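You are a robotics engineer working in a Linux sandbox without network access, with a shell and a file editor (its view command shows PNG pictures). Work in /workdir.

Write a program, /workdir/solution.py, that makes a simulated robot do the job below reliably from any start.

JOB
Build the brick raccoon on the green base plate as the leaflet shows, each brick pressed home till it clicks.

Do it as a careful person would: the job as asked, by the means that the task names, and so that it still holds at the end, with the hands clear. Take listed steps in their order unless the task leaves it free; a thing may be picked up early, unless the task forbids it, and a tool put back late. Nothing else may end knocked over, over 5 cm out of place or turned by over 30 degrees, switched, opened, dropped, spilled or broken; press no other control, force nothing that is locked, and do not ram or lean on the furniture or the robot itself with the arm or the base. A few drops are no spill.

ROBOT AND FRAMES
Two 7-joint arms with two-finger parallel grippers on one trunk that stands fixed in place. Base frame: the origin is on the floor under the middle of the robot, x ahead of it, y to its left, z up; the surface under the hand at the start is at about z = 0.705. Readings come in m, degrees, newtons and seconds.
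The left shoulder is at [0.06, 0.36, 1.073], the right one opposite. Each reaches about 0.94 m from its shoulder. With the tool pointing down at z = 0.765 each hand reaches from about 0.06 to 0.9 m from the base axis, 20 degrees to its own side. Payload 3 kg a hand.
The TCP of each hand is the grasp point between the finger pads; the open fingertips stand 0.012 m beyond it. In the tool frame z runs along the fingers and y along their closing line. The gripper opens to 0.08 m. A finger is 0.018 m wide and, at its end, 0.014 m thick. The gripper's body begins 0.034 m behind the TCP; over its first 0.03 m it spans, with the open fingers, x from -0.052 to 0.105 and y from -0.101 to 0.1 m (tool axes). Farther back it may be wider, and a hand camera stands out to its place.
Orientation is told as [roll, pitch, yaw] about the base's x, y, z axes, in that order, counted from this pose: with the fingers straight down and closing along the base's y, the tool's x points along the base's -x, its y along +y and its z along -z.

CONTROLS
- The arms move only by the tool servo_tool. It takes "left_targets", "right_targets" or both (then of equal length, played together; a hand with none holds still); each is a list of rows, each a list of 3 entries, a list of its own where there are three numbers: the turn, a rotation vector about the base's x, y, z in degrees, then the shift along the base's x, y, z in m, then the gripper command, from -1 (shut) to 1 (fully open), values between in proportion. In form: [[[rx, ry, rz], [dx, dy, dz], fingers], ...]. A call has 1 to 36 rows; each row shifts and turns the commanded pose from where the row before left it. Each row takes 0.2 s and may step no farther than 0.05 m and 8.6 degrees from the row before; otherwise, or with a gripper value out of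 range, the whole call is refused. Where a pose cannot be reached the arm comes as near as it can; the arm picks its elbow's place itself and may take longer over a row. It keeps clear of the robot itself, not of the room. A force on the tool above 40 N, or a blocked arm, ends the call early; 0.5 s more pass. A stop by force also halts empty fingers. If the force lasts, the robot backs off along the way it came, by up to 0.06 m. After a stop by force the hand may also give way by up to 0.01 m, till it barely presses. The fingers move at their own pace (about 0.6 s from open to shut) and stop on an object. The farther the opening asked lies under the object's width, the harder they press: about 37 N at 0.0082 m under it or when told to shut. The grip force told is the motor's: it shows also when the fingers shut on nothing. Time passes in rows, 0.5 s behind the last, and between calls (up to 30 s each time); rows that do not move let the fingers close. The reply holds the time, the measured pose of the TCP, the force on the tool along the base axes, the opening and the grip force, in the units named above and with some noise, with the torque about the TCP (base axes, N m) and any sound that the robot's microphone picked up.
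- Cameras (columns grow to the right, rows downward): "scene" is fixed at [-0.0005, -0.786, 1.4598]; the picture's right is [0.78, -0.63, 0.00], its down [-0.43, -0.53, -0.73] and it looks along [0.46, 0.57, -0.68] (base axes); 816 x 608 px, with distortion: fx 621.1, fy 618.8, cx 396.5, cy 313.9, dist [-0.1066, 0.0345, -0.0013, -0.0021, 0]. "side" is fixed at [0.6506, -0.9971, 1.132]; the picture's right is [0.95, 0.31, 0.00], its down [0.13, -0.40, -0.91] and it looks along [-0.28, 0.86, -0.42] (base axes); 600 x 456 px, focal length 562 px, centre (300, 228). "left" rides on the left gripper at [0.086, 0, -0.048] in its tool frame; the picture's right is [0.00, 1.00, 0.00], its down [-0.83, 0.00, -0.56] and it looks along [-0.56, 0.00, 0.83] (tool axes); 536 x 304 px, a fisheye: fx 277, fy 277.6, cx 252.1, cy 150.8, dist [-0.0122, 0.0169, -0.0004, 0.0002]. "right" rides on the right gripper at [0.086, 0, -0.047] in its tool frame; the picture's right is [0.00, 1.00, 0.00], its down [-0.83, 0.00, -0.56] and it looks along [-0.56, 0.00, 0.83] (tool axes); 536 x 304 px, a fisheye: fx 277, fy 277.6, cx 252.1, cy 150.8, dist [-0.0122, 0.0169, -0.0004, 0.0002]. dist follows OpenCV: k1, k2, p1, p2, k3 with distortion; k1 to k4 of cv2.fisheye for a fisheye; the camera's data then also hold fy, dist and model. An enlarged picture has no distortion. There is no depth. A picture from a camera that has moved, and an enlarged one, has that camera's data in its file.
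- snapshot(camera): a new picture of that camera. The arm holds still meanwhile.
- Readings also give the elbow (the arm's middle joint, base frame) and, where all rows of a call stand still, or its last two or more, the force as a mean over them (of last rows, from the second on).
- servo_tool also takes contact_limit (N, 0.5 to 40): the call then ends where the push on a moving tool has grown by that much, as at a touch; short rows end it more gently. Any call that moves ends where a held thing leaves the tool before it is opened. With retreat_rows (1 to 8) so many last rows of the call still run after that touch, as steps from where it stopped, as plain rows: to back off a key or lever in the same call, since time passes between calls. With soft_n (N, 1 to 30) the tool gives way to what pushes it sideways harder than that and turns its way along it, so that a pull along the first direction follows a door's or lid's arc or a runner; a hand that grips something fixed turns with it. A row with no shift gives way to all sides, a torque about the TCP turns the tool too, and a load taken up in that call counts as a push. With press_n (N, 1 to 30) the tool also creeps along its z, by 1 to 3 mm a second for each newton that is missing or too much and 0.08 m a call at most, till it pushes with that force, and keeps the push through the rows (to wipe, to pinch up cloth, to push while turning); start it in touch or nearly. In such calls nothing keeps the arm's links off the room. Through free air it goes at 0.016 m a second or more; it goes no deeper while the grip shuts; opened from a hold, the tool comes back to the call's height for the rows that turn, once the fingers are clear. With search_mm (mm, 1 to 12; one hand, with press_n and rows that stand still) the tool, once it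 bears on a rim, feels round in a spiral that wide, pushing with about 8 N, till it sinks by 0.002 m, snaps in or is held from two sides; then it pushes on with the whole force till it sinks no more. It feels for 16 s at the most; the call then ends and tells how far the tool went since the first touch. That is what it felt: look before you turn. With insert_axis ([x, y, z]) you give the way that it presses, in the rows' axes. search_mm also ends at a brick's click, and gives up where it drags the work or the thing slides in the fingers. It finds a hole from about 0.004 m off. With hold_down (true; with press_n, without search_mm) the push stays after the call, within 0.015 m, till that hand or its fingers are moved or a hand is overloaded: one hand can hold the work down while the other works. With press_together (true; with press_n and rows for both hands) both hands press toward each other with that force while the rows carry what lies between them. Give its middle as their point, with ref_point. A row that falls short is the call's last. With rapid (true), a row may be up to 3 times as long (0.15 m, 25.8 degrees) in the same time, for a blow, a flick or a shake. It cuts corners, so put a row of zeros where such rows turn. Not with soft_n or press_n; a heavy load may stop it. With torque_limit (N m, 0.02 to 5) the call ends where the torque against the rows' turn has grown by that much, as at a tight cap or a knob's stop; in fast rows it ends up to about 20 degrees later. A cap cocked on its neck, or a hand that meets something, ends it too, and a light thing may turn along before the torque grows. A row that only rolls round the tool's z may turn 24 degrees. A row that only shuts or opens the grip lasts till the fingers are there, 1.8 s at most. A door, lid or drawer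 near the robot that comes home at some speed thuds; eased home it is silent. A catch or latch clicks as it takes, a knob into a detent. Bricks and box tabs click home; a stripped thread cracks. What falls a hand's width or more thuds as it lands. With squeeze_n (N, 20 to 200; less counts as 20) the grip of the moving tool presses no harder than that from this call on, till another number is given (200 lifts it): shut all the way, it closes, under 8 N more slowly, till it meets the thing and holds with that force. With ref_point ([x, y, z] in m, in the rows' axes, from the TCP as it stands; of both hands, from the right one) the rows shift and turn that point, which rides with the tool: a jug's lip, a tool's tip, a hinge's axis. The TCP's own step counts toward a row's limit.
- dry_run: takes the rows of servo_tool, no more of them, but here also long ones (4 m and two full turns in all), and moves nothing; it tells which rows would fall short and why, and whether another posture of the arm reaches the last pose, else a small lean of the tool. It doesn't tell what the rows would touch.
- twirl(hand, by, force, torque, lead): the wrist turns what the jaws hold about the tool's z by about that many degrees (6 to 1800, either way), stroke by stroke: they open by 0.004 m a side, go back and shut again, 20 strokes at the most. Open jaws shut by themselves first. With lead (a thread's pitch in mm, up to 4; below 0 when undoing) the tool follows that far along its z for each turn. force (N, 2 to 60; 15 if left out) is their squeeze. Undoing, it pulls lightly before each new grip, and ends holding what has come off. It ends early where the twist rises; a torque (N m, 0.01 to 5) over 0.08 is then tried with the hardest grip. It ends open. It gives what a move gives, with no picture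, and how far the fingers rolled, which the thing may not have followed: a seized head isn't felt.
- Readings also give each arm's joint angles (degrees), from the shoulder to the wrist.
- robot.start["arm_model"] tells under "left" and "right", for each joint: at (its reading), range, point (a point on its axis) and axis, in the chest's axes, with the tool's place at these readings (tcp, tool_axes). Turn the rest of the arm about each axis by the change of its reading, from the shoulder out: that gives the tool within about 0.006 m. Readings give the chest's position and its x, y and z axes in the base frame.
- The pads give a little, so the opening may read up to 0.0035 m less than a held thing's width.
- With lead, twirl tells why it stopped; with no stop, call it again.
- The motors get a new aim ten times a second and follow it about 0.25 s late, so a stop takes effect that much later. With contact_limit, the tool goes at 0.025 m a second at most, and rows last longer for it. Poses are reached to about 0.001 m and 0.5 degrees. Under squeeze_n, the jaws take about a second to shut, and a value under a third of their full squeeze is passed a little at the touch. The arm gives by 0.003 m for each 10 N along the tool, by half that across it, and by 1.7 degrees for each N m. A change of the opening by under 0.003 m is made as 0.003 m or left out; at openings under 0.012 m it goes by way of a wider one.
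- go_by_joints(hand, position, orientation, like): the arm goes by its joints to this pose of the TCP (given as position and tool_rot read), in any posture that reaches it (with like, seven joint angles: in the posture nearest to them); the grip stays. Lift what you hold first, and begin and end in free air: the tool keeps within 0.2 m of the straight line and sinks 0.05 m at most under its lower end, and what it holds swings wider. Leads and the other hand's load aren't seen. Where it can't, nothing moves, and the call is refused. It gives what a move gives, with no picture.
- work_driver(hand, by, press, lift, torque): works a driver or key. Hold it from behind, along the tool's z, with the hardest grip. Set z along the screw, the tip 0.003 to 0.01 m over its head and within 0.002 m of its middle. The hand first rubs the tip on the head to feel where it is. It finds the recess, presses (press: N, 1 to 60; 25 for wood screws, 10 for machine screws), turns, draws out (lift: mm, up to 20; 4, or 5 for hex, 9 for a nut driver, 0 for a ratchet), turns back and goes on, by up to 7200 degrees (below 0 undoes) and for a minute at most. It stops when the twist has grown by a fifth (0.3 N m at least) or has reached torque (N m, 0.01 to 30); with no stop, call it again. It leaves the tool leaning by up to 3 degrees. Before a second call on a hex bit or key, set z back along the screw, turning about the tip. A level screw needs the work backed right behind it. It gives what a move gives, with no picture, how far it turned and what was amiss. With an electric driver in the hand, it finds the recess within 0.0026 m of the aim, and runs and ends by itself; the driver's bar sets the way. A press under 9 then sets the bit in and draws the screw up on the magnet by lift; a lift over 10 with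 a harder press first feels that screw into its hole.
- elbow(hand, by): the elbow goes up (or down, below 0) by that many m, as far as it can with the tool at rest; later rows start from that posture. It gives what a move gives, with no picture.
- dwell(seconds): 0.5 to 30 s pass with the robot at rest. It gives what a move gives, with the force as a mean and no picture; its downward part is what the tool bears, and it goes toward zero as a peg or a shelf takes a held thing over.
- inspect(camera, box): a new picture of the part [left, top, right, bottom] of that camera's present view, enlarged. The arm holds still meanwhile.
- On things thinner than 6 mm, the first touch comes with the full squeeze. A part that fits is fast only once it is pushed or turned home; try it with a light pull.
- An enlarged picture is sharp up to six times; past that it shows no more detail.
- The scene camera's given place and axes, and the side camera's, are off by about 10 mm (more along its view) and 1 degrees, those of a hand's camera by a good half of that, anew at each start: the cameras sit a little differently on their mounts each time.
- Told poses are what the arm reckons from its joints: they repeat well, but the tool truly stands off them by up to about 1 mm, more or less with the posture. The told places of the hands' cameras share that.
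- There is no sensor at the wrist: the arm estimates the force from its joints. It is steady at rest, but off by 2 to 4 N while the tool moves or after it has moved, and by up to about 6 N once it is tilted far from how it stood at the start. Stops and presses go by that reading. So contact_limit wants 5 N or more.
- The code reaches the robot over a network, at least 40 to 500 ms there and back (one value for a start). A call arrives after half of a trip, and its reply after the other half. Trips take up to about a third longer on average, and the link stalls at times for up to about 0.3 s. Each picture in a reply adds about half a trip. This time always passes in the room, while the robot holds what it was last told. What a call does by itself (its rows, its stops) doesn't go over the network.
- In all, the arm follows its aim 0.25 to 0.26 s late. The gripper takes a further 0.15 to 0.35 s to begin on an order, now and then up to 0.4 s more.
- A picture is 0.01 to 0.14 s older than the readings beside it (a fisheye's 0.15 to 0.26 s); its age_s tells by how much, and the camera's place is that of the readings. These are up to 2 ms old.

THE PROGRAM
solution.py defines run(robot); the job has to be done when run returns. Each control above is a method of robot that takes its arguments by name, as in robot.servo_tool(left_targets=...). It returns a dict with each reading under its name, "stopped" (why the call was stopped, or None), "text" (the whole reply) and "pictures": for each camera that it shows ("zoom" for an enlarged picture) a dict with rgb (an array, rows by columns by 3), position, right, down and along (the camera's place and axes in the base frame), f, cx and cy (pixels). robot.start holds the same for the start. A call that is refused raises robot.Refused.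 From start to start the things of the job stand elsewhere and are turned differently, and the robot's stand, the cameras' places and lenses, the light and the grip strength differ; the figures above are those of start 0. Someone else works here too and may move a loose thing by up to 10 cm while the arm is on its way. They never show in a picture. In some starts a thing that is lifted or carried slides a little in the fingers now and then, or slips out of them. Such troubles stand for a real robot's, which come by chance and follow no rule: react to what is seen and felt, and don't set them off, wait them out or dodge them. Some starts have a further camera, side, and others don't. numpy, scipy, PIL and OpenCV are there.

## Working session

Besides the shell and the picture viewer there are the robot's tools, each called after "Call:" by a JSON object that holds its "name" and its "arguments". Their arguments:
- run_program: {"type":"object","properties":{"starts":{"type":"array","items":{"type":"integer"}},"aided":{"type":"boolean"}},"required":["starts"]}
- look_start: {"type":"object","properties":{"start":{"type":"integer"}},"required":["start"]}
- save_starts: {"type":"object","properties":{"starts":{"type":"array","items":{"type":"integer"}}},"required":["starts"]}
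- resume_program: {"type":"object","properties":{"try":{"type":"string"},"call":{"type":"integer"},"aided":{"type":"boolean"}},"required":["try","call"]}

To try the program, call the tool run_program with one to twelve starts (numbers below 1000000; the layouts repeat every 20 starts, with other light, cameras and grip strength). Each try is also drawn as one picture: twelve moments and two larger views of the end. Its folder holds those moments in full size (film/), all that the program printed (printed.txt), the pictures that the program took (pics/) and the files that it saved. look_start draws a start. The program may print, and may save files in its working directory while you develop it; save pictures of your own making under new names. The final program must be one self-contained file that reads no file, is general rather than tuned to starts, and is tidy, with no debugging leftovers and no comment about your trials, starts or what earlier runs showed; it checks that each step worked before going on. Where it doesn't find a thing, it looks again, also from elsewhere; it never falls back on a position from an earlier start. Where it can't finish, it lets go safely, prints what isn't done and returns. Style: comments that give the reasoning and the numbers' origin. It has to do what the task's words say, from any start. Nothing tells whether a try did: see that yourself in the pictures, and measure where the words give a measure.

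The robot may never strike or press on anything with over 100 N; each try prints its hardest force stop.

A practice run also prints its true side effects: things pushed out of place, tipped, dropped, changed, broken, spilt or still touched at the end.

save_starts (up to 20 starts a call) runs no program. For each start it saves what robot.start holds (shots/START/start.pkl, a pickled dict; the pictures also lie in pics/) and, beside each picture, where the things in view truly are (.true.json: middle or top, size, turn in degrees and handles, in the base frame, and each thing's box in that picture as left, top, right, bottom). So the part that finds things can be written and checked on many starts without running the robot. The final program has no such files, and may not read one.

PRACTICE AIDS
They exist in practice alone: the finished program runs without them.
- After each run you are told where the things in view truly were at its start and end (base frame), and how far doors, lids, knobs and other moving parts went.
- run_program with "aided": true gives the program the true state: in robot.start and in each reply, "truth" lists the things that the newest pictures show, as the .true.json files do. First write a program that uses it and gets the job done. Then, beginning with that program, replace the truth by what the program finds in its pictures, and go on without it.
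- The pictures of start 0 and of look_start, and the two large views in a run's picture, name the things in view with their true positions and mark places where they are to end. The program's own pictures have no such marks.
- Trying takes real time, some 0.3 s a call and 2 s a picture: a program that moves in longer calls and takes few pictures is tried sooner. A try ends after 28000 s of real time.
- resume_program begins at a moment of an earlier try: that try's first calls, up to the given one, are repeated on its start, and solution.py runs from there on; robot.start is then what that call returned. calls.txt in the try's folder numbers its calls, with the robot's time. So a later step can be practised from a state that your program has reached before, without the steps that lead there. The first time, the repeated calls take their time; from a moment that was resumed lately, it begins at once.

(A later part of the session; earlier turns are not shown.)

```bash
cd /workdir && cat src/60_build.py
```

```text
# Where a brick is tried, along the tool's x and y, if it lands on top of the studs. It finds its way onto them
# from about 0.8 mm off, and the pictures are least sure along x, toward the camera.
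NUDGES = sorted(lattice(2.8 * MM, 1.4 * MM, step=0.7 * MM), key=lambda shift: norm(shift * [1, 1.5, 0]))
SEATED = 2 * MM         # a brick that is on its studs but not yet home stands 2.7 to 3.5 mm high
HARDEST = 36.0          # newtons; at 40 the robot stops the arm


# What a push came to: whether the brick clicked, whether the studs have at least taken it, how far it has stayed
# above its seat, and where the TCP was at the first touch.
Push = collections.namedtuple("Push", "clicked taken gap touch")


class Stuck(Exception):
    """The job can't go on."""


def held_pose(view, arm, shape, expected, blockers):
    """Fit of the brick in the fingers. It can have slid along the pads and turned about the closing line only."""
    model, axes = MODELS[shape], arm.tool[:3, :3]
    starts = [spun(expected, a, axes[:, 1], arm.tool[:3, 3]) for a in (0, -4, 4, -8, 8, -13, 13, -19, 19, -26, 26)]
    found = EdgeMaps(view, arm.tool[:3, 3], 0.45 * MM).best(model, starts, lattice(12 * MM, 0, 10 * MM, MM) @ axes.T, 3, blockers)
    fits = [fit_model(model, start, [view], [3 * MM, 0.7 * MM, 3 * MM, 0.1, 3, 0.2], axes, blockers=blockers)
            for start in [expected] + [T for _, T in found]]
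    # On a long brick, a fit one stud off is nearly as good; the grip as it was last seen has the benefit of the doubt.
    turned = max(fits, key=lambda fit: fit.quality - 5 * norm(fit.pose[:3, 3] - expected[:3, 3]))
    # A picture tells the turn to 0.7 degrees only, so the known turn stands unless it fits clearly worse.
    start = pose(carry(turned.pose, model.middle) - expected[:3, :3] @ model.middle, expected[:3, :3])
    same = fit_model(model, start, [view], [3 * MM, 0.7 * MM, 3 * MM, 0.1, 0.03, 0.2], axes, blockers=blockers)
    return same if same.quality > turned.quality - 0.08 else turned


class Builder:
    """Does the job: looks the table over, then fetches and presses brick after brick."""

    def __init__(self, robot):
        self.link = Link(robot)
        self.arms = [Arm(self.link, "left"), Arm(self.link, "right")]
        self.active = None
        self.scene = self.planner = None
        self.held = None        # the brick in the active hand, with its pose in the tool frame
        self.sightings = 0      # how many pictures have shown it so
        self.fresh = []         # the bricks seen from close by since anything was last touched

    # Moving about

    def park(self, arm):
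        rest = tool_pose((0.42, arm.sign * 0.5, 1.05))
        if self.planner:
            arm.follow(self.planner.route(arm, rest, np.zeros((0, 3))))
        else:
            arm.go(rest)
        arm.raise_elbow()

    def use(self, arm):
        """Only one arm is over the work at a time."""
        if self.active not in (None, arm):
            self.park(self.active)
        self.active = arm

    def travel(self, arm, goal, opening=None, rest=1):
        self.use(arm)
        arm.opening = arm.opening if opening is None else opening
        load = carry(self.held.pose, self.held.solid.hull) if self.held else np.zeros((0, 3))
        arrived = arm.follow(self.planner.route(arm, goal, load) + [goal] * rest)
        arm.raise_elbow()
        return arrived

    def rise(self, arm, by):
        return arm.go(pose(by * UP) @ arm.aim, pace=0.025)

    # Looking

    def overlook(self, arm, point, radius=0.23):
        """A view from 0.36 m above. With the hand pitched by 20 degrees, the camera looks nearly straight down."""
        goal = arm.drawn_in(tool_pose((point[0] + 0.02, point[1], self.scene.table + 0.305), 0, 20))
        self.travel(arm, goal, None if self.held else WIDEST, rest=2)
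        return Colours(arm.look(np.append(point[:2], self.scene.table), radius))

    def find_plate(self):
        """A first place for the plate, from the left hand sweeping the middle of the table."""
        arm, table = self.arms[0], 0.705
        self.active = arm
        for x, y in ((0.62, 0.0), (0.55, 0.0), (0.62, 0.2), (0.6, -0.15), (0.42, 0.0)):
            arm.go(arm.drawn_in(tool_pose((x - 0.12, y + 0.1, 1.03), 0, 5)), rest=2)
            fit = find_bare_plate(arm.look(np.array([x, y, table]), 0.27), table)
            if fit:
                return pose(np.append(fit.pose[:2, 3], table), yaw=yaw_of(fit.pose))
        raise Stuck("the green plate was not found")

    def calibrate(self, arm):
        """Find how the arm's camera sits on its hand, from four slanted views of the bare plate."""
        for _ in range(3):
            plate, views, plates = self.scene.plate[:3, 3], [], []
            for yaw, pitch, roll in ((0, 0, 20), (-45, 12, 0), (0, 0, -20), (45, -12, 0)):
                tool = tool_pose((0, 0, 0), arm.bearing(plate) / 2 + yaw, pitch, roll)
                camera = tool @ arm.mount
                self.travel(arm, arm.drawn_in(pose(plate - 0.23 * camera[:3, 2] - camera[:3, 3]) @ tool), rest=2)
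                view = arm.look(plate, 0.115)
                fit = find_bare_plate(view, self.scene.table)
                if fit:
                    views.append(view)
                    plates.append(fit.pose)
            if len(views) == 4:
                correction, found, miss = solve_mount(views, plates)
                if miss < 0.6 * MM:
                    arm.correction, self.scene.plate = correction, found
                    return found[2, 3]
            # The views disagree: the plate may have been moved meanwhile.
            fit = find_bare_plate(self.overlook(arm, plate).view, self.scene.table)
            if fit:
                self.scene.plate = pose(np.append(fit.pose[:2, 3], self.scene.table), yaw=yaw_of(fit.pose))
        raise Stuck(f"the {arm.side} camera could not be calibrated on the plate")

    def survey(self):
        """Calibrate the cameras and find the plate, the trays, the bricks and what else stands on the table."""
        self.park(self.arms[1])
        scene = self.scene = Scene(self.find_plate())
        self.planner = Planner(scene, self.arms)
        levels, above, behind = [], [], []
        for arm in self.arms:
            levels.append(self.calibrate(arm))
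            plate = scene.plate[:3, 3]
            for y in (0.09, 0.3, 0.51):
                above.append((self.overlook(arm, plate + [-0.09, arm.sign * y, 0]), arm.fingers()))
            self.travel(arm, arm.drawn_in(tool_pose((plate[0] + 0.02, plate[1] + arm.sign * 0.25, 1.05))), rest=2)
            behind.append((Colours(arm.look(plate + [0.15, arm.sign * 0.25, 0], 0.33)), arm.fingers()))
        scene.table = scene.plate[2, 3] = np.mean(levels)
        scene.trays = find_trays([colours for colours, _ in above], plate - [0.05, 0, 0], scene.table)
        for colours, fingers in above:
            scene.notice(colours, fingers, lambda points: scene.work_area(points, 0.045))
        known = scene.parts() + [(brick.solid, brick.pose) for brick in scene.loose]
        scene.set_clutter(find_clutter([(colours, known + fingers) for colours, fingers in above + behind],
                                       plate * [1, 0, 1], scene.table))
        self.planner.face()
        if scene.missing():
            self.search()

    def arm_for(self, point):
        """The arm that is at work if it can look down on the point, or else the one on that side."""
        over = tool_pose((point[0], point[1], self.scene.table + 0.2))
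        if self.active and self.active.slack(over) > 0.02 and self.active.sign * point[1] > -0.2:
            return self.active
        return self.arms[int(point[1] < 0)]

    def search(self, around=None):
        """Look for the missing bricks: first around a point, then all over the table."""
        scene = self.scene
        rows = [np.mean([T[0, 3] for T in scene.trays] or [scene.plate[0, 3]]) + x for x in (-0.06, 0.06)]
        points = [np.array([x, y, scene.table]) for x in rows for y in (0.0, 0.28, 0.55, -0.28, -0.55)]
        if around is not None:
            points = [around] + sorted(points, key=lambda point: norm(point - around))
        for point in points:
            arm = self.arm_for(point)
            colours = self.overlook(arm, point, 0.2)
            if norm((point - scene.plate[:3, 3])[:2]) < 0.15:
                scene.track(colours, arm.fingers()) or scene.track(colours, arm.fingers(), wide=True)
            scene.notice(colours, arm.fingers(), lambda points: scene.work_area(points, 0.07))
            if not scene.missing():
                return

    def examine(self, move):
        """Look at the move's brick and its neighbours from 0.1 m above, with the hand turned as it will grip."""
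        arm, brick, scene = move.arm, move.brick, self.scene
        over = pose(0.09 * UP) @ brick.pose @ move.grip.pose
        points = carry(over, hand_points(WIDEST))
        while clearance(points, scene.boxes()) < 0.01:
            over, points = pose(0.01 * UP) @ over, points + 0.01 * UP
        self.travel(arm, over, move.opening, rest=2)
        colours = Colours(arm.look(brick.middle, brick.solid.high[0] + 0.065))
        seen, _ = scene.notice(colours, arm.fingers(), lambda points: np.linalg.norm(points - brick.middle, axis=-1) < 0.075)
        self.fresh += seen
        if not any(other.overlaps(brick) for other in seen):
            if brick in scene.loose:
                scene.loose.remove(brick)
            self.search(brick.middle)

    def find_building(self, arm):
        """Find the plate again after it was moved."""
        plate = self.scene.plate[:3, 3]
        for shift in ((-0.03, 0, 0), (-0.08, 0.08, 0), (0.03, -0.08, 0)):
            colours = self.overlook(arm, plate + shift, 0.2)
            if self.scene.track(colours, self.in_the_way(arm), wide=True):
                return
        raise Stuck("the plate was not found again")

    def in_the_way(self, arm):
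        return arm.fingers() + ([(self.held.solid, arm.tool @ self.held.pose)] if self.held else [])

    # Handling

    def holding(self, move):
        """The pads give, so the opening reads up to 3.5 mm less than the brick's width."""
        return -4 * MM < move.arm.width - move.grip.width < 1.5 * MM

    def pick(self, move):
        arm, brick = move.arm, move.brick
        tool = pose(brick.pose[:3, 3], yaw=yaw_of(brick.pose)) @ move.grip.pose
        above = pose((brick.pose[2, 3] + 0.033 + TIP - tool[2, 3]) * UP) @ tool
        self.fresh = []
        if not (self.travel(arm, above, move.opening) and arm.go(tool, contact_limit=9)):
            self.rise(arm, 0.04)
            return False
        arm.go(arm.aim, opening=SHUT, rest=1)
        if not self.holding(move):
            arm.go(arm.aim, opening=move.opening, rest=1)
            self.rise(arm, 0.04)
            return False
        self.scene.loose.remove(brick)
        # The pads have turned the brick square to them and centred it; its lean about the closing line has stayed.
        lean = turn_vector(inverse(arm.tool)[:3, :3] @ tool[:3, :3])[1]
        brick.pose = pose(axes=turn((0, 1, 0), lean)) @ inverse(move.grip.pose)
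        self.held, self.sightings = brick, 0
        return True

    def let_go(self, move):
        arm = move.arm
        arm.go(arm.aim, opening=move.grip.width + RELEASE, rest=1)
        self.held = None

    def lost(self, move):
        """The brick has slipped out; it will lie somewhere below."""
        self.held = None
        move.arm.opening = WIDEST
        self.search(move.arm.tool[:3, 3])

    def sight(self, arm):
        """A view that takes in the held brick and what is under it: all from 12 to 66 degrees off the tool's axis."""
        return Colours(arm.look(carry(arm.tool, (0.01, 0, 0.045)), 0.06))

    def measure_grip(self, arm, view):
        """Update the held brick's pose in the fingers; False if it can't be made out."""
        brick = self.held
        fit = held_pose(view, arm, brick.shape, arm.tool @ brick.pose, arm.fingers())
        if fit.quality < 0.5:
            return False
        # One picture tells the pose to about 0.4 mm. Unless the brick has slid, the mean of all counts.
        seen = inverse(arm.tool) @ fit.pose
        apart = np.linalg.norm(carry(seen, brick.solid.corners) - carry(brick.pose, brick.solid.corners), axis=1).max()
        self.sightings = self.sightings + 1 if apart < 1.8 * MM else 1
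        brick.pose = blend(brick.pose, seen, 1 / min(self.sightings, 3))
        return True

    def set_down(self, move):
        arm, brick = move.arm, self.held
        self.travel(arm, pose(0.035 * UP) @ move.goal @ move.grip.pose, rest=2)
        if not self.holding(move):
            return self.lost(move)
        self.measure_grip(arm, self.sight(arm).view)
        tool = move.goal @ inverse(brick.pose)
        arm.go(pose(0.3 * MM * UP) @ tool, contact_limit=8)
        self.let_go(move)
        self.rise(arm, 0.03)
        brick.pose, brick.quality = move.goal, 0.0
        self.scene.loose.append(brick)

    def take_aim(self, arm, seat):
        """From a new picture: the pose of the TCP with the held brick in its seat, or None."""
        colours = self.sight(arm)
        fit = self.measure_grip(arm, colours.view) and self.scene.track(colours, self.in_the_way(arm))
        if not fit:
            return None
        # Brick and building are fitted in one picture, so most of the camera's error drops out between them.
        plate = self.scene.plate.copy()
        plate[2, 3] = np.clip(fit.pose[2, 3], self.scene.table - MM, self.scene.table + MM)
        plate[:2, 3] = (carry(fit.pose, seat[:3, 3]) - plate[:3, :3] @ seat[:3, 3])[:2]
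        return plate @ seat @ inverse(self.held.pose)

    def place(self, move):
        """Bring the held brick to its slot and press it home."""
        arm, slot, scene = move.arm, move.slot, self.scene
        seat = inverse(scene.plate) @ move.goal
        away = sum(np.sign(slot.pose[0, 3] - other.pose[0, 3]) for other in scene.built
                   if other.step == slot.step and abs(other.pose[0, 3] - slot.pose[0, 3]) < 2.5 * PITCH)
        studs = sum(other.studs_under(slot) for other in scene.built) or 4 * slot.solid.high[:2].prod() / PITCH ** 2
        low, missed = False, []
        for _ in range(30):
            if not low:
                self.travel(arm, pose(HOVER * UP) @ scene.plate @ seat @ inverse(self.held.pose))
            if not self.holding(move):
                return self.lost(move)
            tool = self.take_aim(arm, seat)
            if tool is None or norm((tool - arm.tool)[:2, 3]) > 5 * MM:
                if low:
                    self.rise(arm, HOVER)
                elif tool is None:
                    self.find_building(arm)
                low = False
                continue
            # On the way down the brick keeps 1.2 mm off a neighbour, so as not to land on its edge.
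            beside = pose(1.2 * MM * away * scene.plate[:3, 0]) @ tool
            if not low:
                low = arm.go(pose((HOVER - 3 * MM) * UP) @ beside, pose(7 * MM * UP) @ beside, contact_limit=8)
                continue
            tool = blend(tool, beside, 0.15)
            nudge = next((shift for shift in NUDGES if all(norm(shift - miss) > 0.45 * MM for miss in missed)), NUDGES[0])
            arm.home_in(pose(5.5 * MM * UP) @ tool @ pose(nudge), 0.3 * MM, 4)
            # Each stud takes about 2.5 N to go in.
            push = self.press(arm, tool @ pose(nudge), 8 + 3.2 * studs + 2 * len(missed))
            if push.taken and not push.clicked:
                push = self.press_again(move, tool)
            if push.clicked or push.gap < 0.5 * SEATED:
                break
            missed.append(carry(inverse(tool), push.touch) * [1, 1, 0])
            arm.go(pose(7 * MM * UP) @ beside)
        else:
            raise Stuck(f"could not seat {slot}")
        self.let_go(move)
        self.rise(arm, 0.03)
        scene.add(slot)
        scene.track(self.sight(arm), arm.fingers())
        return True

    def press(self, arm, tool, enough=HARDEST):
        """Push the held brick toward its seat, a few newtons more each call, and ease off again.

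        It ends at the click, or at `enough` newtons if the brick has not given way by then.
        """
        # Under load the arm gives away from its shoulder too, the more the lower it works.
        inward = unit((arm.shoulder - tool[:3, 3]) * [1, 1, 0]) * 0.7 * (arm.shoulder[2] - tool[2, 3])
        idle, depth, touch, clicked = arm.force[2], 0.0, None, False
        while not clicked:
            clicks = self.link.sounds["click"]
            load = max(0.0, depth + (arm.tool - tool)[2, 3] - 4 * MM)
            going = arm.go(pose(load * inward - depth * UP) @ tool, pushing=True, pace=3 * MM)
            gap, force = (arm.tool - tool)[2, 3], arm.force[2]
            if touch is None and force - idle > 4:
                touch = arm.tool[:3, 3]
            # A click while the brick is still high comes from a joint farther down.
            clicked = self.link.sounds["click"] > clicks and gap < SEATED
            sunk = 0.0 if touch is None else touch[2] - arm.tool[2, 3]
            taken = gap < SEATED or gap < 3.8 * MM and sunk > 0.45 * MM
            if not going or gap > 5.5 * MM or force > HARDEST or force - idle > enough and not taken or depth > 24 * MM:
                break
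            depth += (2.2 if force < 26 else 1.2) * MM      # the arm is a spring of about 2 N a millimetre
        clicks = self.link.sounds["click"]
        arm.go(arm.tool, pushing=True, pace=6 * MM)
        clicked = clicked or self.link.sounds["click"] > clicks and gap < SEATED
        return Push(clicked, taken, gap, arm.tool[:3, 3] if touch is None else touch)

    def press_again(self, move, tool):
        """Push a brick that sits on its studs with a new hold, which frees it of strain; a long one at its ends too."""
        arm = move.arm
        ends = [-2 * PITCH, 2 * PITCH] * 2 if move.brick.shape == "2x6" else [0.0]
        tool = pose(np.append(arm.tool[:2, 3], tool[2, 3]), tool[:3, :3])
        for offset in [0.0] + ends + [0.0]:
            there = tool @ pose((offset, 0, 0))
            arm.go(arm.aim, opening=move.grip.width + RELEASE)
            arm.go(pose((arm.tool - tool)[2, 3] * UP) @ there)
            arm.go(arm.aim, opening=SHUT)
            push = self.press(arm, there)
            if push.clicked:
                break
        return push

    def fill(self, slot):
        searches = 0
        for _ in range(20):
            move = self.planner.next_move(slot)
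            if move is None:
                searches += 1
                if searches > 2:
                    raise Stuck(f"no brick within reach for {slot}")
                self.search()
            elif move.brick not in self.fresh:
                self.examine(move)
            elif self.pick(move):
                if not move.slot:
                    self.set_down(move)
                elif self.place(move):
                    return
        raise Stuck(f"too many tries for {slot}")

    def build(self):
        for slot in RACCOON:
            if slot not in self.scene.built:
                self.fill(slot)


def run(robot):
    builder = Builder(robot)
    try:
        builder.survey()
        builder.build()
    except Stuck as reason:
        print("Not done:", reason)
    builder.park(builder.active)
```

```bash
cd /workdir && cat src/10_geometry.py src/12_raccoon.py src/20_vision.py
```

```text
import collections
import functools
import itertools
import re

import cv2
import numpy as np
from scipy.optimize import least_squares, linear_sum_assignment
from scipy.spatial.transform import Rotation

MM = 0.001
UP = np.array([0.0, 0.0, 1.0])

# Sizes of the bricks, measured in enlarged pictures against the 16 mm stud pitch.
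PITCH = 16 * MM
HEIGHT = 19.2 * MM
PLATE_HEIGHT = 6.4 * MM
STUD_HEIGHT = 4.2 * MM
STUD_RADIUS = 4.6 * MM
HOLE_RADIUS = 2.85 * MM
SLOPE_LIP = 7.1 * MM
PLAY = 0.1 * MM         # each wall stands so far inside its grid line
BEVEL = 0.1 * MM        # and the edges that show lie this much further in


def turn(axis, degrees):
    """Rotation matrix about a unit axis."""
    return cv2.Rodrigues(np.asarray(axis, float) * np.radians(degrees))[0]


def pose(place=(0, 0, 0), axes=None, yaw=0.0):
    """4 x 4 pose from a place and either its axes or a turn about the vertical."""
    T = np.eye(4)
    T[:3, :3] = turn(UP, yaw) if axes is None else axes
    T[:3, 3] = place
    return T


def inverse(T):
    return pose(-T[:3, :3].T @ T[:3, 3], T[:3, :3].T)


def carry(T, points):
    """Points of a frame, told in the frame's parent."""
    return np.asarray(points, float) @ T[:3, :3].T + T[:3, 3]


def turn_vector(R):
    """Rotation vector in degrees."""
    return Rotation.from_matrix(R).as_rotvec(degrees=True)


def blend(A, B, share):
    """The pose that lies this share of the way from A to B."""
    return pose(A[:3, 3] + share * (B - A)[:3, 3], turn(turn_vector(B[:3, :3] @ A[:3, :3].T), share) @ A[:3, :3])


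def norm(v):
    return float(np.linalg.norm(v))


def unit(v):
    return v / np.maximum(np.linalg.norm(v, axis=-1, keepdims=True), 1e-12)


def yaw_of(T):
    return float(np.degrees(np.arctan2(T[1, 0], T[0, 0])))


def wrap(angle, period=360.0):
    return (angle + period / 2) % period - period / 2


class Solid:
    """A convex prism (an x-z outline drawn out along y) with studs on top."""

    def __init__(self, outline, y_from, y_to, studs=()):
        n = len(outline)
        self.corners = np.array([(x, y, z) for y in (y_from, y_to) for x, z in outline])
        sides = np.roll(outline, -1, 0) - np.array(outline)
        normals = unit(np.array([(dz, 0, -dx) for dx, dz in sides]))
        self.normals = np.vstack([normals, [(0, -1, 0), (0, 1, 0)]])
        self.offsets = (self.corners @ self.normals.T).max(0)
        # Each edge: its two corners and the two faces that meet there.
        self.edges = [(i + k * n, (i + 1) % n + k * n, i, n + k) for k in (0, 1) for i in range(n)]
        self.edges += [(i, i + n, i, (i - 1) % n) for i in range(n)]
        self.studs = np.array(studs, float).reshape(-1, 3)
        self.low, self.high = self.corners.min(0), self.corners.max(0)
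        self.middle = (self.low + self.high) / 2
        ring = STUD_RADIUS * np.array([(np.cos(a), np.sin(a), 0) for a in np.arange(8) * np.pi / 4])
        self.hull = np.vstack([self.corners] + [stud + ring for stud in self.studs])

    def hides(self, points, eye, margin):
        """Which points (own frame) the solid, grown by margin, hides from the eye."""
        rays = eye - points
        gap = self.offsets + margin - points @ self.normals.T
        rate = rays @ self.normals.T
        at = gap / np.where(np.abs(rate) < 1e-12, 1e-12, rate)
        enter = np.where(rate <= -1e-12, at, 0).max(1).clip(0)
        hidden = enter < np.where(rate > -1e-12, at, 1).min(1)
        if len(self.studs):
            top = self.studs[0, 2] - 0.2 * MM
            rise = np.where(np.abs(rays[:, 2]) < 1e-9, 1e-9, rays[:, 2])
            ends = np.sort([(top - STUD_HEIGHT - points[:, 2]) / rise, (top - points[:, 2]) / rise], 0).clip(0, 1)
            apart = self.studs[None, :, :2] - points[:, None, :2]
            flat = rays[:, None, :2]
            at = (apart * flat).sum(2) / np.maximum((flat ** 2).sum(2), 1e-12)
            at = at.clip(ends[0][:, None], ends[1][:, None])
            near = ((apart - at[..., None] * flat) ** 2).sum(2) < (STUD_RADIUS + 0.7 * MM) ** 2
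            hidden |= near.any(1) & (ends[1] > ends[0])
        return hidden


def block(low, high):
    return Solid([(low[0], low[2]), (high[0], low[2]), (high[0], high[2]), (low[0], high[2])], low[1], high[1])


def brick_solid(length, width, height=HEIGHT, sloped=False):
    """A brick with its origin in the middle of its underside; a slope falls toward +x."""
    a, b = (n * PITCH / 2 - PLAY - BEVEL for n in (length, width))
    roof = [(a, SLOPE_LIP), (0, height - BEVEL)] if sloped else [(a, height - BEVEL)]
    studs = [((i - (length - 1) / 2) * PITCH, (j - (width - 1) / 2) * PITCH, height + STUD_HEIGHT)
             for i in range(1 if sloped else length) for j in range(width)]
    return Solid([(-a, BEVEL), (a, BEVEL)] + roof + [(-a, height - BEVEL)], -b, b, studs)


SHAPES = {"2x2": brick_solid(2, 2), "2x3": brick_solid(3, 2), "2x6": brick_solid(6, 2),
          "slope": brick_solid(2, 2, sloped=True), "plate": brick_solid(10, 6, PLATE_HEIGHT)}


class Slot:
    """Where the leaflet puts a brick, in the plate's frame: x along the plate, y to the back."""

    def __init__(self, step, colour, shape, x, y=0, yaw=0):
        self.step, self.colour, self.shape, self.solid = step, colour, shape, SHAPES[shape]
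        self.pose = pose((x * PITCH, y * PITCH, PLATE_HEIGHT + (step - 2) * HEIGHT), yaw=yaw)

    def studs_under(self, other):
        """How many of this brick's studs the other one sits on."""
        studs = carry(inverse(other.pose) @ self.pose, self.solid.studs)
        return int(((studs > other.solid.low) & (studs < other.solid.high)).all(1).sum())

    def __str__(self):
        return f"step {self.step}: {self.colour} {self.shape} at stud {self.pose[0, 3] / PITCH:+.0f}"


# The leaflet's steps 2 to 9, a layer each (step 1 is the bare plate). Places are in studs from the plate's
# middle. Within a step the middle brick goes first, so that none has to be fitted in between two others.
RACCOON = [Slot(*row) for row in (
    (2, "black", "2x3", -3, -0.5, 90), (2, "black", "2x3", 1, -0.5, 90), (2, "grey", "2x2", 4),
    (3, "grey", "2x6", -1), (3, "black", "2x2", 4),
    (4, "white", "2x2", -1), (4, "grey", "2x2", -3), (4, "grey", "2x2", 1), (4, "grey", "2x2", 4),
    (5, "white", "2x2", -1), (5, "grey", "slope", -3, 0, 180), (5, "grey", "slope", 1), (5, "black", "slope", 4),
    (6, "white", "2x6", -1),
    (7, "grey", "2x2", -1), (7, "black", "2x2", -3), (7, "black", "2x2", 1),
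    (8, "grey", "2x6", -1),
    (9, "black", "slope", -3), (9, "black", "slope", 1, 0, 180))]


def camera_pose(picture):
    """The camera's pose as told with a picture, its rounded axes made square again."""
    u, _, vt = np.linalg.svd(np.array([picture["right"], picture["down"], picture["along"]], float).T)
    return pose(picture["position"], u @ vt)


class View:
    """An enlarged (so undistorted) picture with the pose of its camera."""

    def __init__(self, picture, correction=None):
        self.told = camera_pose(picture)
        self.pose = self.told if correction is None else self.told @ correction
        self.f = picture["f"]
        self.centre = np.array([picture["cx"], picture["cy"]]) - 0.5    # pixel middles are whole numbers
        self.rgb = picture["rgb"].astype(np.float32)

    @property
    def eye(self):
        return self.pose[:3, 3]

    def project(self, points):
        q = (np.asarray(points) - self.eye) @ self.pose[:3, :3]
        return self.centre + self.f * q[..., :2] / np.maximum(q[..., 2:], 1e-3)

    def on_level(self, pixels, z):
        """Where the pixels' rays meet the level plane at height z."""
        q = (np.asarray(pixels, float) - self.centre) / self.f
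        rays = np.concatenate([q, np.ones_like(q[..., :1])], -1) @ self.pose[:3, :3].T
        return self.eye + rays * (z - self.eye[2]) / np.minimum(rays[..., 2:], -0.05)

    def pixel_size(self, point):
        return max((point - self.eye) @ self.pose[:3, 2], 0.02) / self.f

    def shows(self, pixels, margin=0):
        size = np.array(self.rgb.shape[1::-1])
        return ((pixels >= margin) & (pixels <= size - 1 - margin)).all(-1)

    def sample(self, image, pixels):
        """Values of an image of this view at any array of pixels."""
        grid = np.ascontiguousarray(pixels, np.float32)
        flat = grid.reshape(len(grid), -1, 2)
        values = cv2.remap(image, flat, None, cv2.INTER_LINEAR, borderMode=cv2.BORDER_REPLICATE)
        return values.reshape(grid.shape[:-1] + image.shape[2:])

    def coarse(self, factor):
        """The same view with pixels so many times as large."""
        small = object.__new__(View)
        small.__dict__.update(self.__dict__)
        side = int(round(len(self.rgb) / max(factor, 1.0)))
        scale = side / len(self.rgb)
        small.rgb = cv2.resize(self.rgb, (side, side), interpolation=cv2.INTER_AREA)
        small.f, small.centre = self.f * scale, (self.centre + 0.5) * scale - 0.5
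        return small


class Model:
    """Solids that are fixed to each other, as points on their edges and on the rims of their stud holes."""

    def __init__(self, parts, spacing=2.5 * MM, rim_points=12):
        self.parts = parts
        rows = []
        for index, (solid, T) in enumerate(parts):
            R = T[:3, :3]
            for i, j, face_a, face_b in solid.edges:
                start, along = solid.corners[i], solid.corners[j] - solid.corners[i]
                n = max(1, int(norm(along) / spacing))
                faces = R @ solid.normals[face_a], R @ solid.normals[face_b]
                rows += [(carry(T, start + along * (k + 1) / (n + 1)), R @ unit(along), *faces, index, -1)
                         for k in range(n)]
            for number, stud in enumerate(solid.studs):
                for a in np.arange(rim_points) * 2 * np.pi / rim_points:
                    point = stud + HOLE_RADIUS * np.array([np.cos(a), np.sin(a), 0])
                    rows.append((carry(T, point), R @ (-np.sin(a), np.cos(a), 0), R[:, 2], R[:, 2], index, number))
        columns = [np.array(column) for column in zip(*rows)]
        buried = np.zeros(len(rows), bool)
        for index, (solid, T) in enumerate(parts):
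            depth = (carry(inverse(T), columns[0]) @ solid.normals.T - solid.offsets).max(1)
            buried |= (depth < -0.5 * MM) & (columns[4] != index)
        self.points, self.tangents, self.face_a, self.face_b, self.part, self.stud = (c[~buried] for c in columns)
        self.hull = np.vstack([carry(T, solid.hull) for solid, T in parts])
        self.middle = (self.hull.min(0) + self.hull.max(0)) / 2

    def seen(self, T, view, blockers=()):
        """Indices of the points that the view shows with the model at pose T."""
        eye = carry(inverse(T), view.eye)
        sight = unit(eye - self.points)
        facing = np.stack([(sight * self.face_a).sum(1), (sight * self.face_b).sum(1)])
        # A face seen under less than 7 degrees has its edges too near together to tell apart.
        keep = (facing.max(0) > np.where(self.stud < 0, 0.12, 0.3))
        keep = np.flatnonzero(keep & view.shows(view.project(carry(T, self.points)), 4))
        others = [(solid, inverse(T) @ place, 1.0 * MM) for solid, place in blockers]
        for solid, place, margin in [(s, p, -0.05 * MM) for s, p in self.parts] + others:
            back = inverse(place)
            lifted = self.points[keep] + 0.3 * MM * sight[keep]
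            keep = keep[~solid.hides(carry(back, lifted), carry(back, eye), margin)]
        return keep

    def trace(self, T, view, keep):
        """Places, pixels and picture normals of these points; on a hole's rim the normal points outward."""
        points = carry(T, self.points[keep])
        pixels = view.project(points)
        along = unit(view.project(points + 0.2 * MM * self.tangents[keep] @ T[:3, :3].T) - pixels)
        return points, pixels, np.stack([-along[:, 1], along[:, 0]], 1)


MODELS = {name: Model([(solid, np.eye(4))]) for name, solid in SHAPES.items()}


def edge_profiles(view, pixels, normals, holes, half, length):
    """How edge-like the picture is (0 to 1) at each pixel's step along the normals, from -half to half.

    Each profile is a mean over `length` pixels along the edge, which lifts black-on-black edges out of the
    grain. The contrast is taken against the root of the brightness, as the grain grows that way too.
    """
    across = np.arange(-half - 2, half + 3)[None, :, None, None] * normals[:, None, None]
    tangents = np.stack([normals[:, 1], -normals[:, 0]], 1) * np.where(holes, 0.45, 1.0)[:, None]
    along = np.linspace(-length / 2, length / 2, 7)[None, None, :, None] * tangents[:, None, None]
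    line = view.sample(view.rgb, pixels[:, None, None] + across + along).mean(2)
    slope = (2 * (line[:, 3:-1] - line[:, 1:-3]) + line[:, 4:] - line[:, :-4]) / 3
    contrast = np.where(holes[:, None], slope.mean(2).clip(0), np.sqrt((slope ** 2).mean(2)))
    return contrast / np.sqrt(line[:, 2:-2].mean(2) + 8)


def strongest_edges(profiles):
    """The three highest peaks of each profile: their offsets in pixels and their strengths (0 to 1)."""
    before, middle, after = profiles[:, :-2], profiles[:, 1:-1], profiles[:, 2:]
    peaks = np.where((middle > before) & (middle >= after), middle, 0)
    shift = 0.5 * (after - before) / np.maximum(2 * middle - before - after, 1e-6)
    offsets = np.arange(middle.shape[1]) - middle.shape[1] // 2 + shift.clip(-0.5, 0.5)
    best = np.argsort(-peaks, 1)[:, :3]
    height = np.take_along_axis(peaks, best, 1)
    return np.take_along_axis(offsets, best, 1), height ** 2 / (height ** 2 + EDGE_CONTRAST ** 2)


EDGE_CONTRAST = 0.8     # about three times what the grain alone gives in edge_profiles


class Fit:
    """A model's pose after fitting, with how well the pictures bear each point out (0 to 1)."""

    def __init__(self, model, T, index, support):
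        self.pose, self.support = T, support
        self.part, self.stud = model.part[index], model.stud[index]
        self.quality = float(support.mean()) if len(support) else 0.0

    def of(self, chosen):
        return float(self.support[chosen].mean()) if chosen.any() else 0.0


def fit_model(model, start, views, freedom, axes=np.eye(3), reach=1.5 * MM, blockers=()):
    """Move the model from `start` till its edges lie on those of the pictures.

    freedom: how far it may be off along (m) and about (degrees) the given axes. Each point is drawn to
    the edges near it, in a window that narrows from `reach` to about a pixel.
    """
    spread = np.concatenate([freedom[:3], np.radians(freedom[3:])])
    pivot, total, T = carry(start, model.middle), np.zeros(6), start
    index, support = np.zeros(0, int), np.zeros(0)
    for window in (reach, reach / 2, reach / 4, 0):
        blocks = []
        for view in views:
            size = view.pixel_size(pivot)
            if window and window < size:
                continue
            view = view.coarse(window / size / 5)
            size = view.pixel_size(pivot)
            keep = model.seen(T, view, blockers)
            if len(keep) < 8:
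                continue
            points, pixels, normals = model.trace(T, view, keep)
            half = int(max(window, 0.5 * MM) / size) + 3
            profiles = edge_profiles(view, pixels, normals, model.stud[keep] >= 0, half, max(2.5 * MM / size, 4))
            offsets, strengths = strongest_edges(profiles)
            moves = [np.tile(a, (len(points), 1)) for a in axes.T] + [np.cross(a, points - pivot) for a in axes.T]
            slopes = np.stack([((view.project(points + 1e-5 * m) - pixels) * normals).sum(1) / 1e-5 for m in moves], 1)
            blocks.append((keep, offsets * size, strengths, slopes * size, np.full(len(keep), max(size, 0.15 * MM))))
        if not blocks:
            continue
        index, offsets, strengths, slopes, grain = (np.concatenate(b) for b in zip(*blocks))
        step = np.zeros(6)
        for share in (0.7, 0.6, 0.5, 0.4, 0.3, 0.25):
            width = np.maximum(window * share, grain)[:, None]
            pull = strengths * np.exp(-0.5 * ((offsets - (slopes @ step)[:, None]) / width) ** 2)
            target = (pull ** 2 * offsets).sum(1) / np.maximum((pull ** 2).sum(1), 1e-12)
            # Neighbouring points err together, so each counts for a ninth of a measurement.
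            weight = pull.max(1) / (3 * grain) ** 2
            normal = slopes.T @ (slopes * weight[:, None]) + np.diag(spread ** -2.0)
            step = np.linalg.solve(normal, slopes.T @ (weight * target) - total / spread ** 2)
        total = total + step
        R = cv2.Rodrigues(axes @ total[3:])[0]
        T = pose(pivot + axes @ total[:3] - R @ pivot, R) @ start
        miss = (offsets - (slopes @ step)[:, None]) / np.maximum(1.2 * grain, 0.3 * MM)[:, None]
        support = (strengths * np.exp(-0.5 * miss ** 2)).max(1)
    return Fit(model, T, index, support)
```

```bash
cd /workdir && cat src/22_search.py src/24_bricks.py src/26_table.py
```

```text
class EdgeMaps:
    """A view at a coarse scale, as maps of edge strength (0 to 1) by direction, for trying many poses."""

    BINS = 16

    def __init__(self, view, point, size=0.7 * MM):
        self.view = view.coarse(size / view.pixel_size(point))
        image = cv2.GaussianBlur(self.view.rgb, (0, 0), 0.7)
        gain = 1 / np.sqrt(image.mean(2, keepdims=True) + 8)
        gx, gy = (cv2.Sobel(image, cv2.CV_32F, a, 1 - a) * gain / 3 for a in (1, 0))
        lines, rims = [], []
        for a in np.arange(self.BINS) * 2 * np.pi / self.BINS:
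            across, along = gx * np.cos(a) + gy * np.sin(a), gy * np.cos(a) - gx * np.sin(a)
            stray = np.sqrt((along ** 2).mean(2))
            lines.append(np.sqrt((across ** 2).mean(2)) - stray)
            rims.append(across.mean(2) - stray)
        maps = np.array(lines + rims, np.float32).clip(0) ** 2
        maps = maps / (maps + EDGE_CONTRAST ** 2)
        self.maps = np.array([0.5 * (m + cv2.dilate(m, np.ones((3, 3)))) for m in maps])
        self.maps[:, [0, -1], :] = self.maps[:, :, [0, -1]] = 0.3

    def rate(self, model, T, shifts, blockers=()):
        """Mean edge strength on the model at pose T moved by each of the shifts."""
        view, side = self.view, self.maps.shape[1]
        keep = model.seen(T, view, blockers)
        if len(keep) < 12:
            return np.zeros(len(shifts))
        keep = keep[::1 + len(keep) // 300]
        points, _, normals = model.trace(T, view, keep)
        bins = np.round(np.arctan2(normals[:, 1], normals[:, 0]) * self.BINS / (2 * np.pi)).astype(int) % self.BINS
        bins += self.BINS * (model.stud[keep] >= 0)
        R = view.pose[:3, :3]
        q = ((points - view.eye) @ R).T.astype(np.float32)[:, None, :] + (shifts @ R).T.astype(np.float32)[:, :, None]
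        u, v = ((q[k] / q[2] * view.f + view.centre[k] + 0.5).astype(np.int32).clip(0, side - 1) for k in (0, 1))
        return self.maps.ravel()[(bins * side + v) * side + u].mean(1)

    def best(self, model, starts, shifts, count=1, blockers=()):
        """The best shift of each start; of those, the `count` best as (rating, pose)."""
        found = []
        for T in starts:
            ratings = self.rate(model, T, shifts, blockers)
            found.append((float(ratings.max()), pose(shifts[ratings.argmax()]) @ T))
        return sorted(found, key=lambda item: -item[0])[:count]


def lattice(x, y, z=0.0, step=1.5 * MM):
    """Shifts on a grid that reaches so far each way along the three axes."""
    ticks = [np.arange(-round(r / step), round(r / step) + 1) * step for r in (x, y, z)]
    return np.array(list(itertools.product(*ticks)))


def spun(T, degrees, axis=UP, about=None):
    """The pose T turned about an axis through its origin or through the given point."""
    about = T[:3, 3] if about is None else about
    R = turn(axis, degrees)
    return pose(about - R @ about, R) @ T


def green_patches(view):
    """Outlines of the patches in the plate's green, largest first; gaps up to 20 mm are bridged."""
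    r, g, b = cv2.GaussianBlur(view.rgb, (0, 0), 1.5).transpose(2, 0, 1) + 4
    mask = ((g > 1.35 * r) & (g > 1.2 * b)).astype(np.uint8)
    mask = cv2.morphologyEx(mask, cv2.MORPH_OPEN, np.ones((3, 3)))
    outlines = cv2.findContours(mask, cv2.RETR_EXTERNAL, cv2.CHAIN_APPROX_NONE)[0]
    return [o[:, 0].astype(float) for o in sorted(outlines, key=cv2.contourArea, reverse=True) if len(o) > 60]


def box_round(points):
    """Middle, length, width and heading of the smallest level rectangle round the points."""
    (x, y), (a, b), angle = cv2.minAreaRect((points[:, :2] / MM).astype(np.float32))
    return np.array([x, y]) * MM, max(a, b) * MM, min(a, b) * MM, angle + (90 if b > a else 0)


def find_bare_plate(view, table):
    """The empty plate in one view, whose camera may still be off by 15 mm; None if it isn't there."""
    model = MODELS["plate"]
    for outline in green_patches(view)[:3]:
        middle, length, width, heading = box_round(view.on_level(outline, table + PLATE_HEIGHT))
        scale = 16 * PITCH / (length + width - 3 * MM)     # the studs and the rim widen the patch a little
        if not (0.8 < scale < 1.25 and 1.3 < length / width < 2.0):
            continue
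        top = view.eye + scale * (np.append(middle, table + PLATE_HEIGHT) - view.eye)
        start = pose(top - PLATE_HEIGHT * UP, yaw=heading)
        starts = [spun(start, a) for a in (-3, -1.5, 0, 1.5, 3)]
        sight = unit(top - view.eye)
        shifts = np.vstack([lattice(6 * MM, 6 * MM) + sight * d * MM for d in (-9, -6, -3, 0, 3, 6, 9)])
        start = EdgeMaps(view, top).best(model, starts, shifts)[0][1]
        fit = fit_model(model, start, [view], [0.01, 0.01, 0.01, 1.5, 1.5, 3], reach=2 * MM)
        if fit.quality > 0.5:
            return fit
    return None


def solve_mount(views, plates):
    """The camera's true seat on the hand: the one with which all views put the plate in one place.

    Returns the correction of the told camera pose, the plate's pose and the remaining miss.
    """
    marks = np.array([(x, y, PLATE_HEIGHT) for x in (-0.04, 0.04) for y in (-0.04, 0.04)])
    plates = [T if T[:3, 0] @ plates[0][:3, 0] > 0 else T @ pose(yaw=180) for T in plates]
    seen = [carry(inverse(view.pose) @ T, marks) for view, T in zip(views, plates)]

    def unpack(x):
        return pose(x[:3], cv2.Rodrigues(x[3:6])[0]), pose(x[6:9], yaw=np.degrees(x[9]))

    def misses(x):
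        correction, plate = unpack(x)
        gaps = [carry(view.told @ correction, points) - carry(plate, marks) for view, points in zip(views, seen)]
        return np.concatenate([np.ravel(gaps) / (0.3 * MM), x[:3] / (8 * MM), x[3:6] / np.radians(1)])

    first = np.concatenate([np.zeros(6), plates[0][:3, 3], [np.radians(yaw_of(plates[0]))]])
    result = least_squares(misses, first, loss="soft_l1", x_scale=1e-3)
    return (*unpack(result.x), float(np.sqrt(np.mean(result.fun[:-6] ** 2))) * 0.3 * MM)


# How many quarter turns about the vertical look different, for each shape.
QUARTERS = {"2x2": 1, "2x3": 2, "2x6": 2, "slope": 4}
# Brightness against the wood beside them: black reads about 0.25, grey 0.73 and white 1.2.
SHADES = {"black": 0.25, "grey": 0.73, "white": 1.2}


class Colours:
    """A view's pixels sorted into bare wood, plate green and the neutral tones of the bricks.

    All is judged against the wood in the same picture, which takes out the camera's cast and exposure.
    """

    def __init__(self, view):
        self.view = view
        r, g, b = cv2.GaussianBlur(view.rgb, (0, 0), 1.2).transpose(2, 0, 1) + 4
        warm, tint = np.log(r / b), np.log(g / np.sqrt(r * b))
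        self.green = (g > 1.35 * r) & (g > 1.2 * b)
        # Wood is 0.35 to 0.75 warm and 0.1 to 0.2 tinted; a neutral brick is about 0.5 less warm than it.
        likely = (warm > 0.3) & (warm < 0.9) & (tint > 0.03) & (tint < 0.3) & (g > 30)
        cooler = warm - (np.median(warm[likely]) if likely.any() else 0.55)
        wood = (np.abs(cooler) < 0.24) & (tint > 0) & (tint < 0.32)
        self.brightness = g
        self.level = self.spread(g, wood & (g > 0.6 * self.spread(g, wood)))
        dark = g < 0.4 * self.level
        self.wood = wood & ~dark
        self.neutral = ((cooler < -0.24) & (cooler > -0.85) | dark) & (np.abs(tint - 0.05) < 0.17) & ~self.green

    @staticmethod
    def spread(image, known):
        """The image's mean over the known pixels round about, within some tenth of the picture."""
        small = [cv2.resize(a.astype(np.float32), (32, 32), interpolation=cv2.INTER_AREA) for a in (image * known, known)]
        total, share = (cv2.GaussianBlur(a, (0, 0), 2.5) + 0.01 * a.mean() + 1e-6 for a in small)
        return cv2.resize(total / share, image.shape[::-1])

    def at(self, image, points):
        """An image's values at the pixels of these points."""
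        return self.view.sample(image.astype(np.float32), self.view.project(points)[:, None])[:, 0]

    def shade(self, shape, T):
        """Brightness of a brick against the wood, on the face that looks up; a slope's roof may glare, so not there."""
        solid = SHAPES[shape]
        if T[2, 2] < 0.9:
            inside = silhouette(self.view, solid, T, -2 * MM, upper=True)
            return float(np.median((self.brightness / self.level)[inside])) if inside.any() else SHADES["grey"]
        top = lattice(solid.high[0] - 2 * MM, solid.high[1] - 2 * MM, step=2 * MM) + HEIGHT * UP
        apart = np.linalg.norm(top[:, None, :2] - solid.studs[None, :, :2], axis=2).min(1)
        top = carry(T, top[(apart > STUD_RADIUS + MM) & (apart < 0.7 * PITCH) & (top[:, 0] < solid.studs[:, 0].max() + 7 * MM)])
        return float(np.median(self.at(self.brightness, top) / self.at(self.level, top)))


def silhouette(view, solid, T, margin=0.0, upper=False):
    """Mask of the pixels that a solid covers, grown by the margin; with `upper`, less its sides.

    The sides are lit by the table, so they can have the very colour of the wood.
    """
    points = carry(T, solid.hull)
    points = points[points[:, 2] > points[:, 2].min() + 5 * MM] if upper else points
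    mask = np.zeros(view.rgb.shape[:2], np.uint8)
    cv2.fillConvexPoly(mask, cv2.convexHull(view.project(points).clip(-9000, 9000).round().astype(np.int32)), 1)
    reach = int(round(abs(margin) / view.pixel_size(points.mean(0))))
    disc = cv2.getStructuringElement(cv2.MORPH_ELLIPSE, (2 * reach + 1,) * 2)
    return (cv2.dilate if margin > 0 else cv2.erode)(mask, disc) > 0


class Brick:
    """A loose brick as seen. `grain` is a pixel's size on it in the best picture, `shades` its brightness in each."""

    def __init__(self, shape, T, quality, grain, shade):
        self.shape, self.solid, self.pose = shape, SHAPES[shape], T
        self.quality, self.grain, self.shades = quality, grain, [shade]
        self.colour = None

    @property
    def middle(self):
        return carry(self.pose, self.solid.middle)

    @property
    def upright(self):
        return self.pose[2, 2] > 0.97

    def unlikeness(self, colour):
        """Glare from the lamps only ever adds brightness, so the darkest sighting counts."""
        return abs(np.sqrt(min(self.shades)) - np.sqrt(SHADES[colour]))

    def overlaps(self, other):
        return any((np.abs(carry(inverse(a.pose), b.middle) - a.solid.middle) < a.solid.high - a.solid.middle + 4 * MM).all()
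                   for a, b in ((self, other), (other, self)))


def guess_bricks(maps, seed, floor_at, span, blockers):
    """The likeliest shapes and poses of an upright brick that covers the seed and is at most `span` long."""
    guesses = []
    for shape, quarters in QUARTERS.items():
        half = SHAPES[shape].high
        if 2 * half[0] > max(span + 10 * MM, 2 * PITCH):
            continue
        step = 3 if shape == "2x6" else 6       # so that no corner is more than 1.3 mm off the nearest try
        shifts = lattice(half[0] - 3 * MM, half[1] - 3 * MM)
        found = []
        for yaw in range(0, 90 * quarters, step):
            start = pose(np.append(seed[:2], floor_at(seed)), yaw=yaw)
            found += maps.best(MODELS[shape], [start], shifts @ start[:3, :3].T, 1, blockers)
        guesses += [(rating, shape, T) for rating, T in sorted(found, key=lambda item: -item[0])[:quarters + 1]]
    top = max(rating for rating, _, _ in guesses)
    return [(shape, pose((T[0, 3], T[1, 3], floor_at(T[:3, 3])), T[:3, :3]))
            for rating, shape, T in guesses if rating > max(top - 0.12, 0.45)]


def weigh(colours, shape, start, blockers):
    """Fit a guess. Returns the evidence for it and the brick, or None if the picture doesn't bear it out.

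    The evidence is a sum over the edge points, so a long brick wins over a short one that matches one end of it.
    """
    view = colours.view
    fit = fit_model(MODELS[shape], start, [view], [3 * MM, 3 * MM, 0.7 * MM, 0.3, 0.3, 4], reach=2 * MM, blockers=blockers)
    inside = silhouette(view, SHAPES[shape], fit.pose, -1.5 * MM, upper=True)
    if len(fit.support) < 30 or not inside.any():
        return None
    filled = 1 - colours.wood[inside].mean()
    if fit.quality < 0.5 or filled < 0.75 or fit.of(fit.stud >= 0) < 0.45:
        return None
    brick = Brick(shape, fit.pose, fit.quality, view.pixel_size(fit.pose[:3, 3]), colours.shade(shape, fit.pose))
    return (fit.support - 0.5).sum() * filled ** 2, brick


def find_bricks(colours, floor_at, wanted, blockers, known):
    """The upright bricks that a view shows whole, and the middles of the other brick-coloured patches.

    floor_at gives the height of what lies under a point, wanted tells where to search, and the known bricks
    are tried first where they were.
    """
    view = colours.view
    level = floor_at(view.eye)
    size = view.pixel_size(view.on_level(np.array(view.rgb.shape[:2]) / 2, level))
    neutral = cv2.morphologyEx(colours.neutral.astype(np.uint8), cv2.MORPH_CLOSE, np.ones((int(3 * MM / size) | 1,) * 2))
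    for solid, T in blockers:
        neutral[silhouette(view, solid, T, 2 * MM)] = 0
    pixels = np.stack(np.meshgrid(*(np.arange(n) for n in neutral.shape[::-1])), -1)
    labels = cv2.connectedComponents(neutral)[1]
    left = neutral * wanted(view.on_level(pixels, level + HEIGHT))
    found, patches, blockers, maps = [], [], list(blockers), None
    for _ in range(40):
        depth = cv2.distanceTransform(np.pad(left, 1), cv2.DIST_L2, 3)[1:-1, 1:-1]
        row, column = np.unravel_index(depth.argmax(), depth.shape)
        seed = view.on_level([column, row], level + 0.7 * HEIGHT)
        if depth.max() * view.pixel_size(seed) < 6 * MM:
            break
        cv2.circle(left, (int(column), int(row)), int(depth.max() + 2), 0, -1)
        maps = maps or EdgeMaps(view, seed)
        patch = pixels[labels == labels[row, column]]
        span = box_round(view.on_level(patch, seed[2]))[1] if view.shows(patch, 1).all() else np.inf
        guesses = [(other.shape, other.pose) for other in known if silhouette(view, other.solid, other.pose)[row, column]]
        weighed = [weigh(colours, *guess, blockers) for guess in guesses + guess_bricks(maps, seed, floor_at, span, blockers)]
        brick = max(filter(None, weighed), key=lambda item: item[0], default=(0, None))[1]
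        if brick and brick.quality > 0.66:
            blockers.append((brick.solid, brick.pose))
            left[silhouette(view, brick.solid, brick.pose, 2 * MM)] = 0
        if brick and view.shows(view.project(carry(brick.pose, brick.solid.hull)), 6).all():
            found.append(brick)
        else:
            patches.append(seed)
    bricks = []
    for brick in sorted(found, key=lambda brick: -brick.quality):
        if not any(brick.overlaps(other) for other in bricks):
            bricks.append(brick)
    return bricks, patches


# The trays, measured in pictures from above and by touch.
TRAY_HALF = np.array([133.5 * MM, 148.5 * MM])     # to the middle of the rim
TRAY_FLOOR = 5 * MM
RIM_HEIGHT = 14 * MM
RIM_WIDTH = 6 * MM
CELL = 15 * MM


def level_grid(middle, half, step, z):
    """Points of a level grid as an array of x by y by 3."""
    x, y = (middle[k] + np.arange(-round(half[k] / step), round(half[k] / step) + 1) * step for k in (0, 1))
    return np.stack(np.broadcast_arrays(x[:, None], y[None, :], z), -1)


def find_trays(views, middle, table):
    """Poses of the trays within 0.8 m of the middle, found by their rims: bright lines between two shadows."""
    step, side = 1.5 * MM, 3
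    grid = level_grid(middle, (0.36, 0.8), step, table + RIM_HEIGHT - 2 * MM)
    layers = []
    for colours in views:
        pixels = colours.view.project(grid)
        wood = colours.view.sample(colours.wood.astype(np.float32), pixels) > 0.5
        light = cv2.GaussianBlur(np.log(colours.view.sample(colours.brightness, pixels)), (0, 0), 0.7)
        layers.append((light, wood & colours.view.shows(pixels, 8)))
    seen = np.maximum(sum(wood.astype(np.float32) for _, wood in layers), 1)
    ridges = []
    for axis in (0, 1):
        ridge = sum(wood * (light - (np.roll(light, side, axis) + np.roll(light, -side, axis)) / 2).clip(-0.2, 0.4)
                    for light, wood in layers)
        ridges.append((ridge / seen).astype(np.float32))
    centre = tuple((np.array(grid.shape[1::-1]) - 1) / 2)
    found = []
    for quarter, yaw in itertools.product((0, 1), np.arange(-45, 45, 0.75)):
        half = np.round(TRAY_HALF[::1 - 2 * quarter] / step).astype(int)
        warp = cv2.getRotationMatrix2D(centre, -yaw, 1)
        sides = []
        for axis, ridge in enumerate(ridges):
            box = (2 * half[1], 1) if axis == 0 else (1, 2 * half[0])
            line = cv2.blur(cv2.warpAffine(ridge, warp, grid.shape[1::-1]), box)
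            sides += [np.roll(line, sign * half[axis], axis) for sign in (1, -1)]
        score = np.mean(sides, 0) + np.min(sides, 0)
        for part in (slice(0, int(centre[0])), slice(int(centre[0]), None)):
            row, column = np.unravel_index(score[:, part].argmax(), score[:, part].shape)
            offset = np.array([row - centre[1], column + part.start - centre[0], 0]) * step
            place = np.append(middle[:2], table) + turn(UP, yaw) @ offset
            found.append((score[:, part].max(), pose(place, yaw=yaw + 90 * quarter)))
    trays = []
    for score, T in sorted(found, key=lambda item: -item[0]):
        if score > 0.38 and all(norm(T[:3, 3] - other[:3, 3]) > 2 * TRAY_HALF[0] for other in trays):
            trays.append(T)
    return trays


def find_clutter(sightings, start, table):
    """Middles of the 15 mm cells behind `start` that bear other things, like the leaflet and the toys.

    sightings: views as Colours, each with the known solids in it. A cell counts if some view shows it pale or
    coloured and none shows its wood. That also takes in what a tall thing hides, which errs on the safe side.
    """
    grid = level_grid(start + [0.2, 0, 0], (0.2, 0.8), CELL / 3, table)
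    bare, covered = np.zeros((2,) + grid.shape[:2], bool)
    for colours, known in sightings:
        view = colours.view
        showy = ~colours.wood & (~colours.neutral | (colours.brightness > 0.6 * colours.level))
        free = np.ones_like(showy)
        for solid, T in known:
            free &= ~silhouette(view, solid, T, 4 * MM)
        pixels = view.project(grid)
        for result, mask, share in ((bare, colours.wood, 0.4), (covered, showy, 0.7)):
            result |= cv2.blur(view.sample((mask & free).astype(np.float32), pixels) * view.shows(pixels), (3, 3)) > share
    cells = (covered & ~bare)[::3, ::3]
    cells &= cv2.blur(cells.astype(np.float32), (3, 3)) > 2.5 / 9       # specks and scribbles stand in nobody's way
    # The nearest three cells of each line are all that a hand coming from the robot can meet.
    return grid[::3, ::3][cells & (np.cumsum(cells, 0) <= 3)]
```

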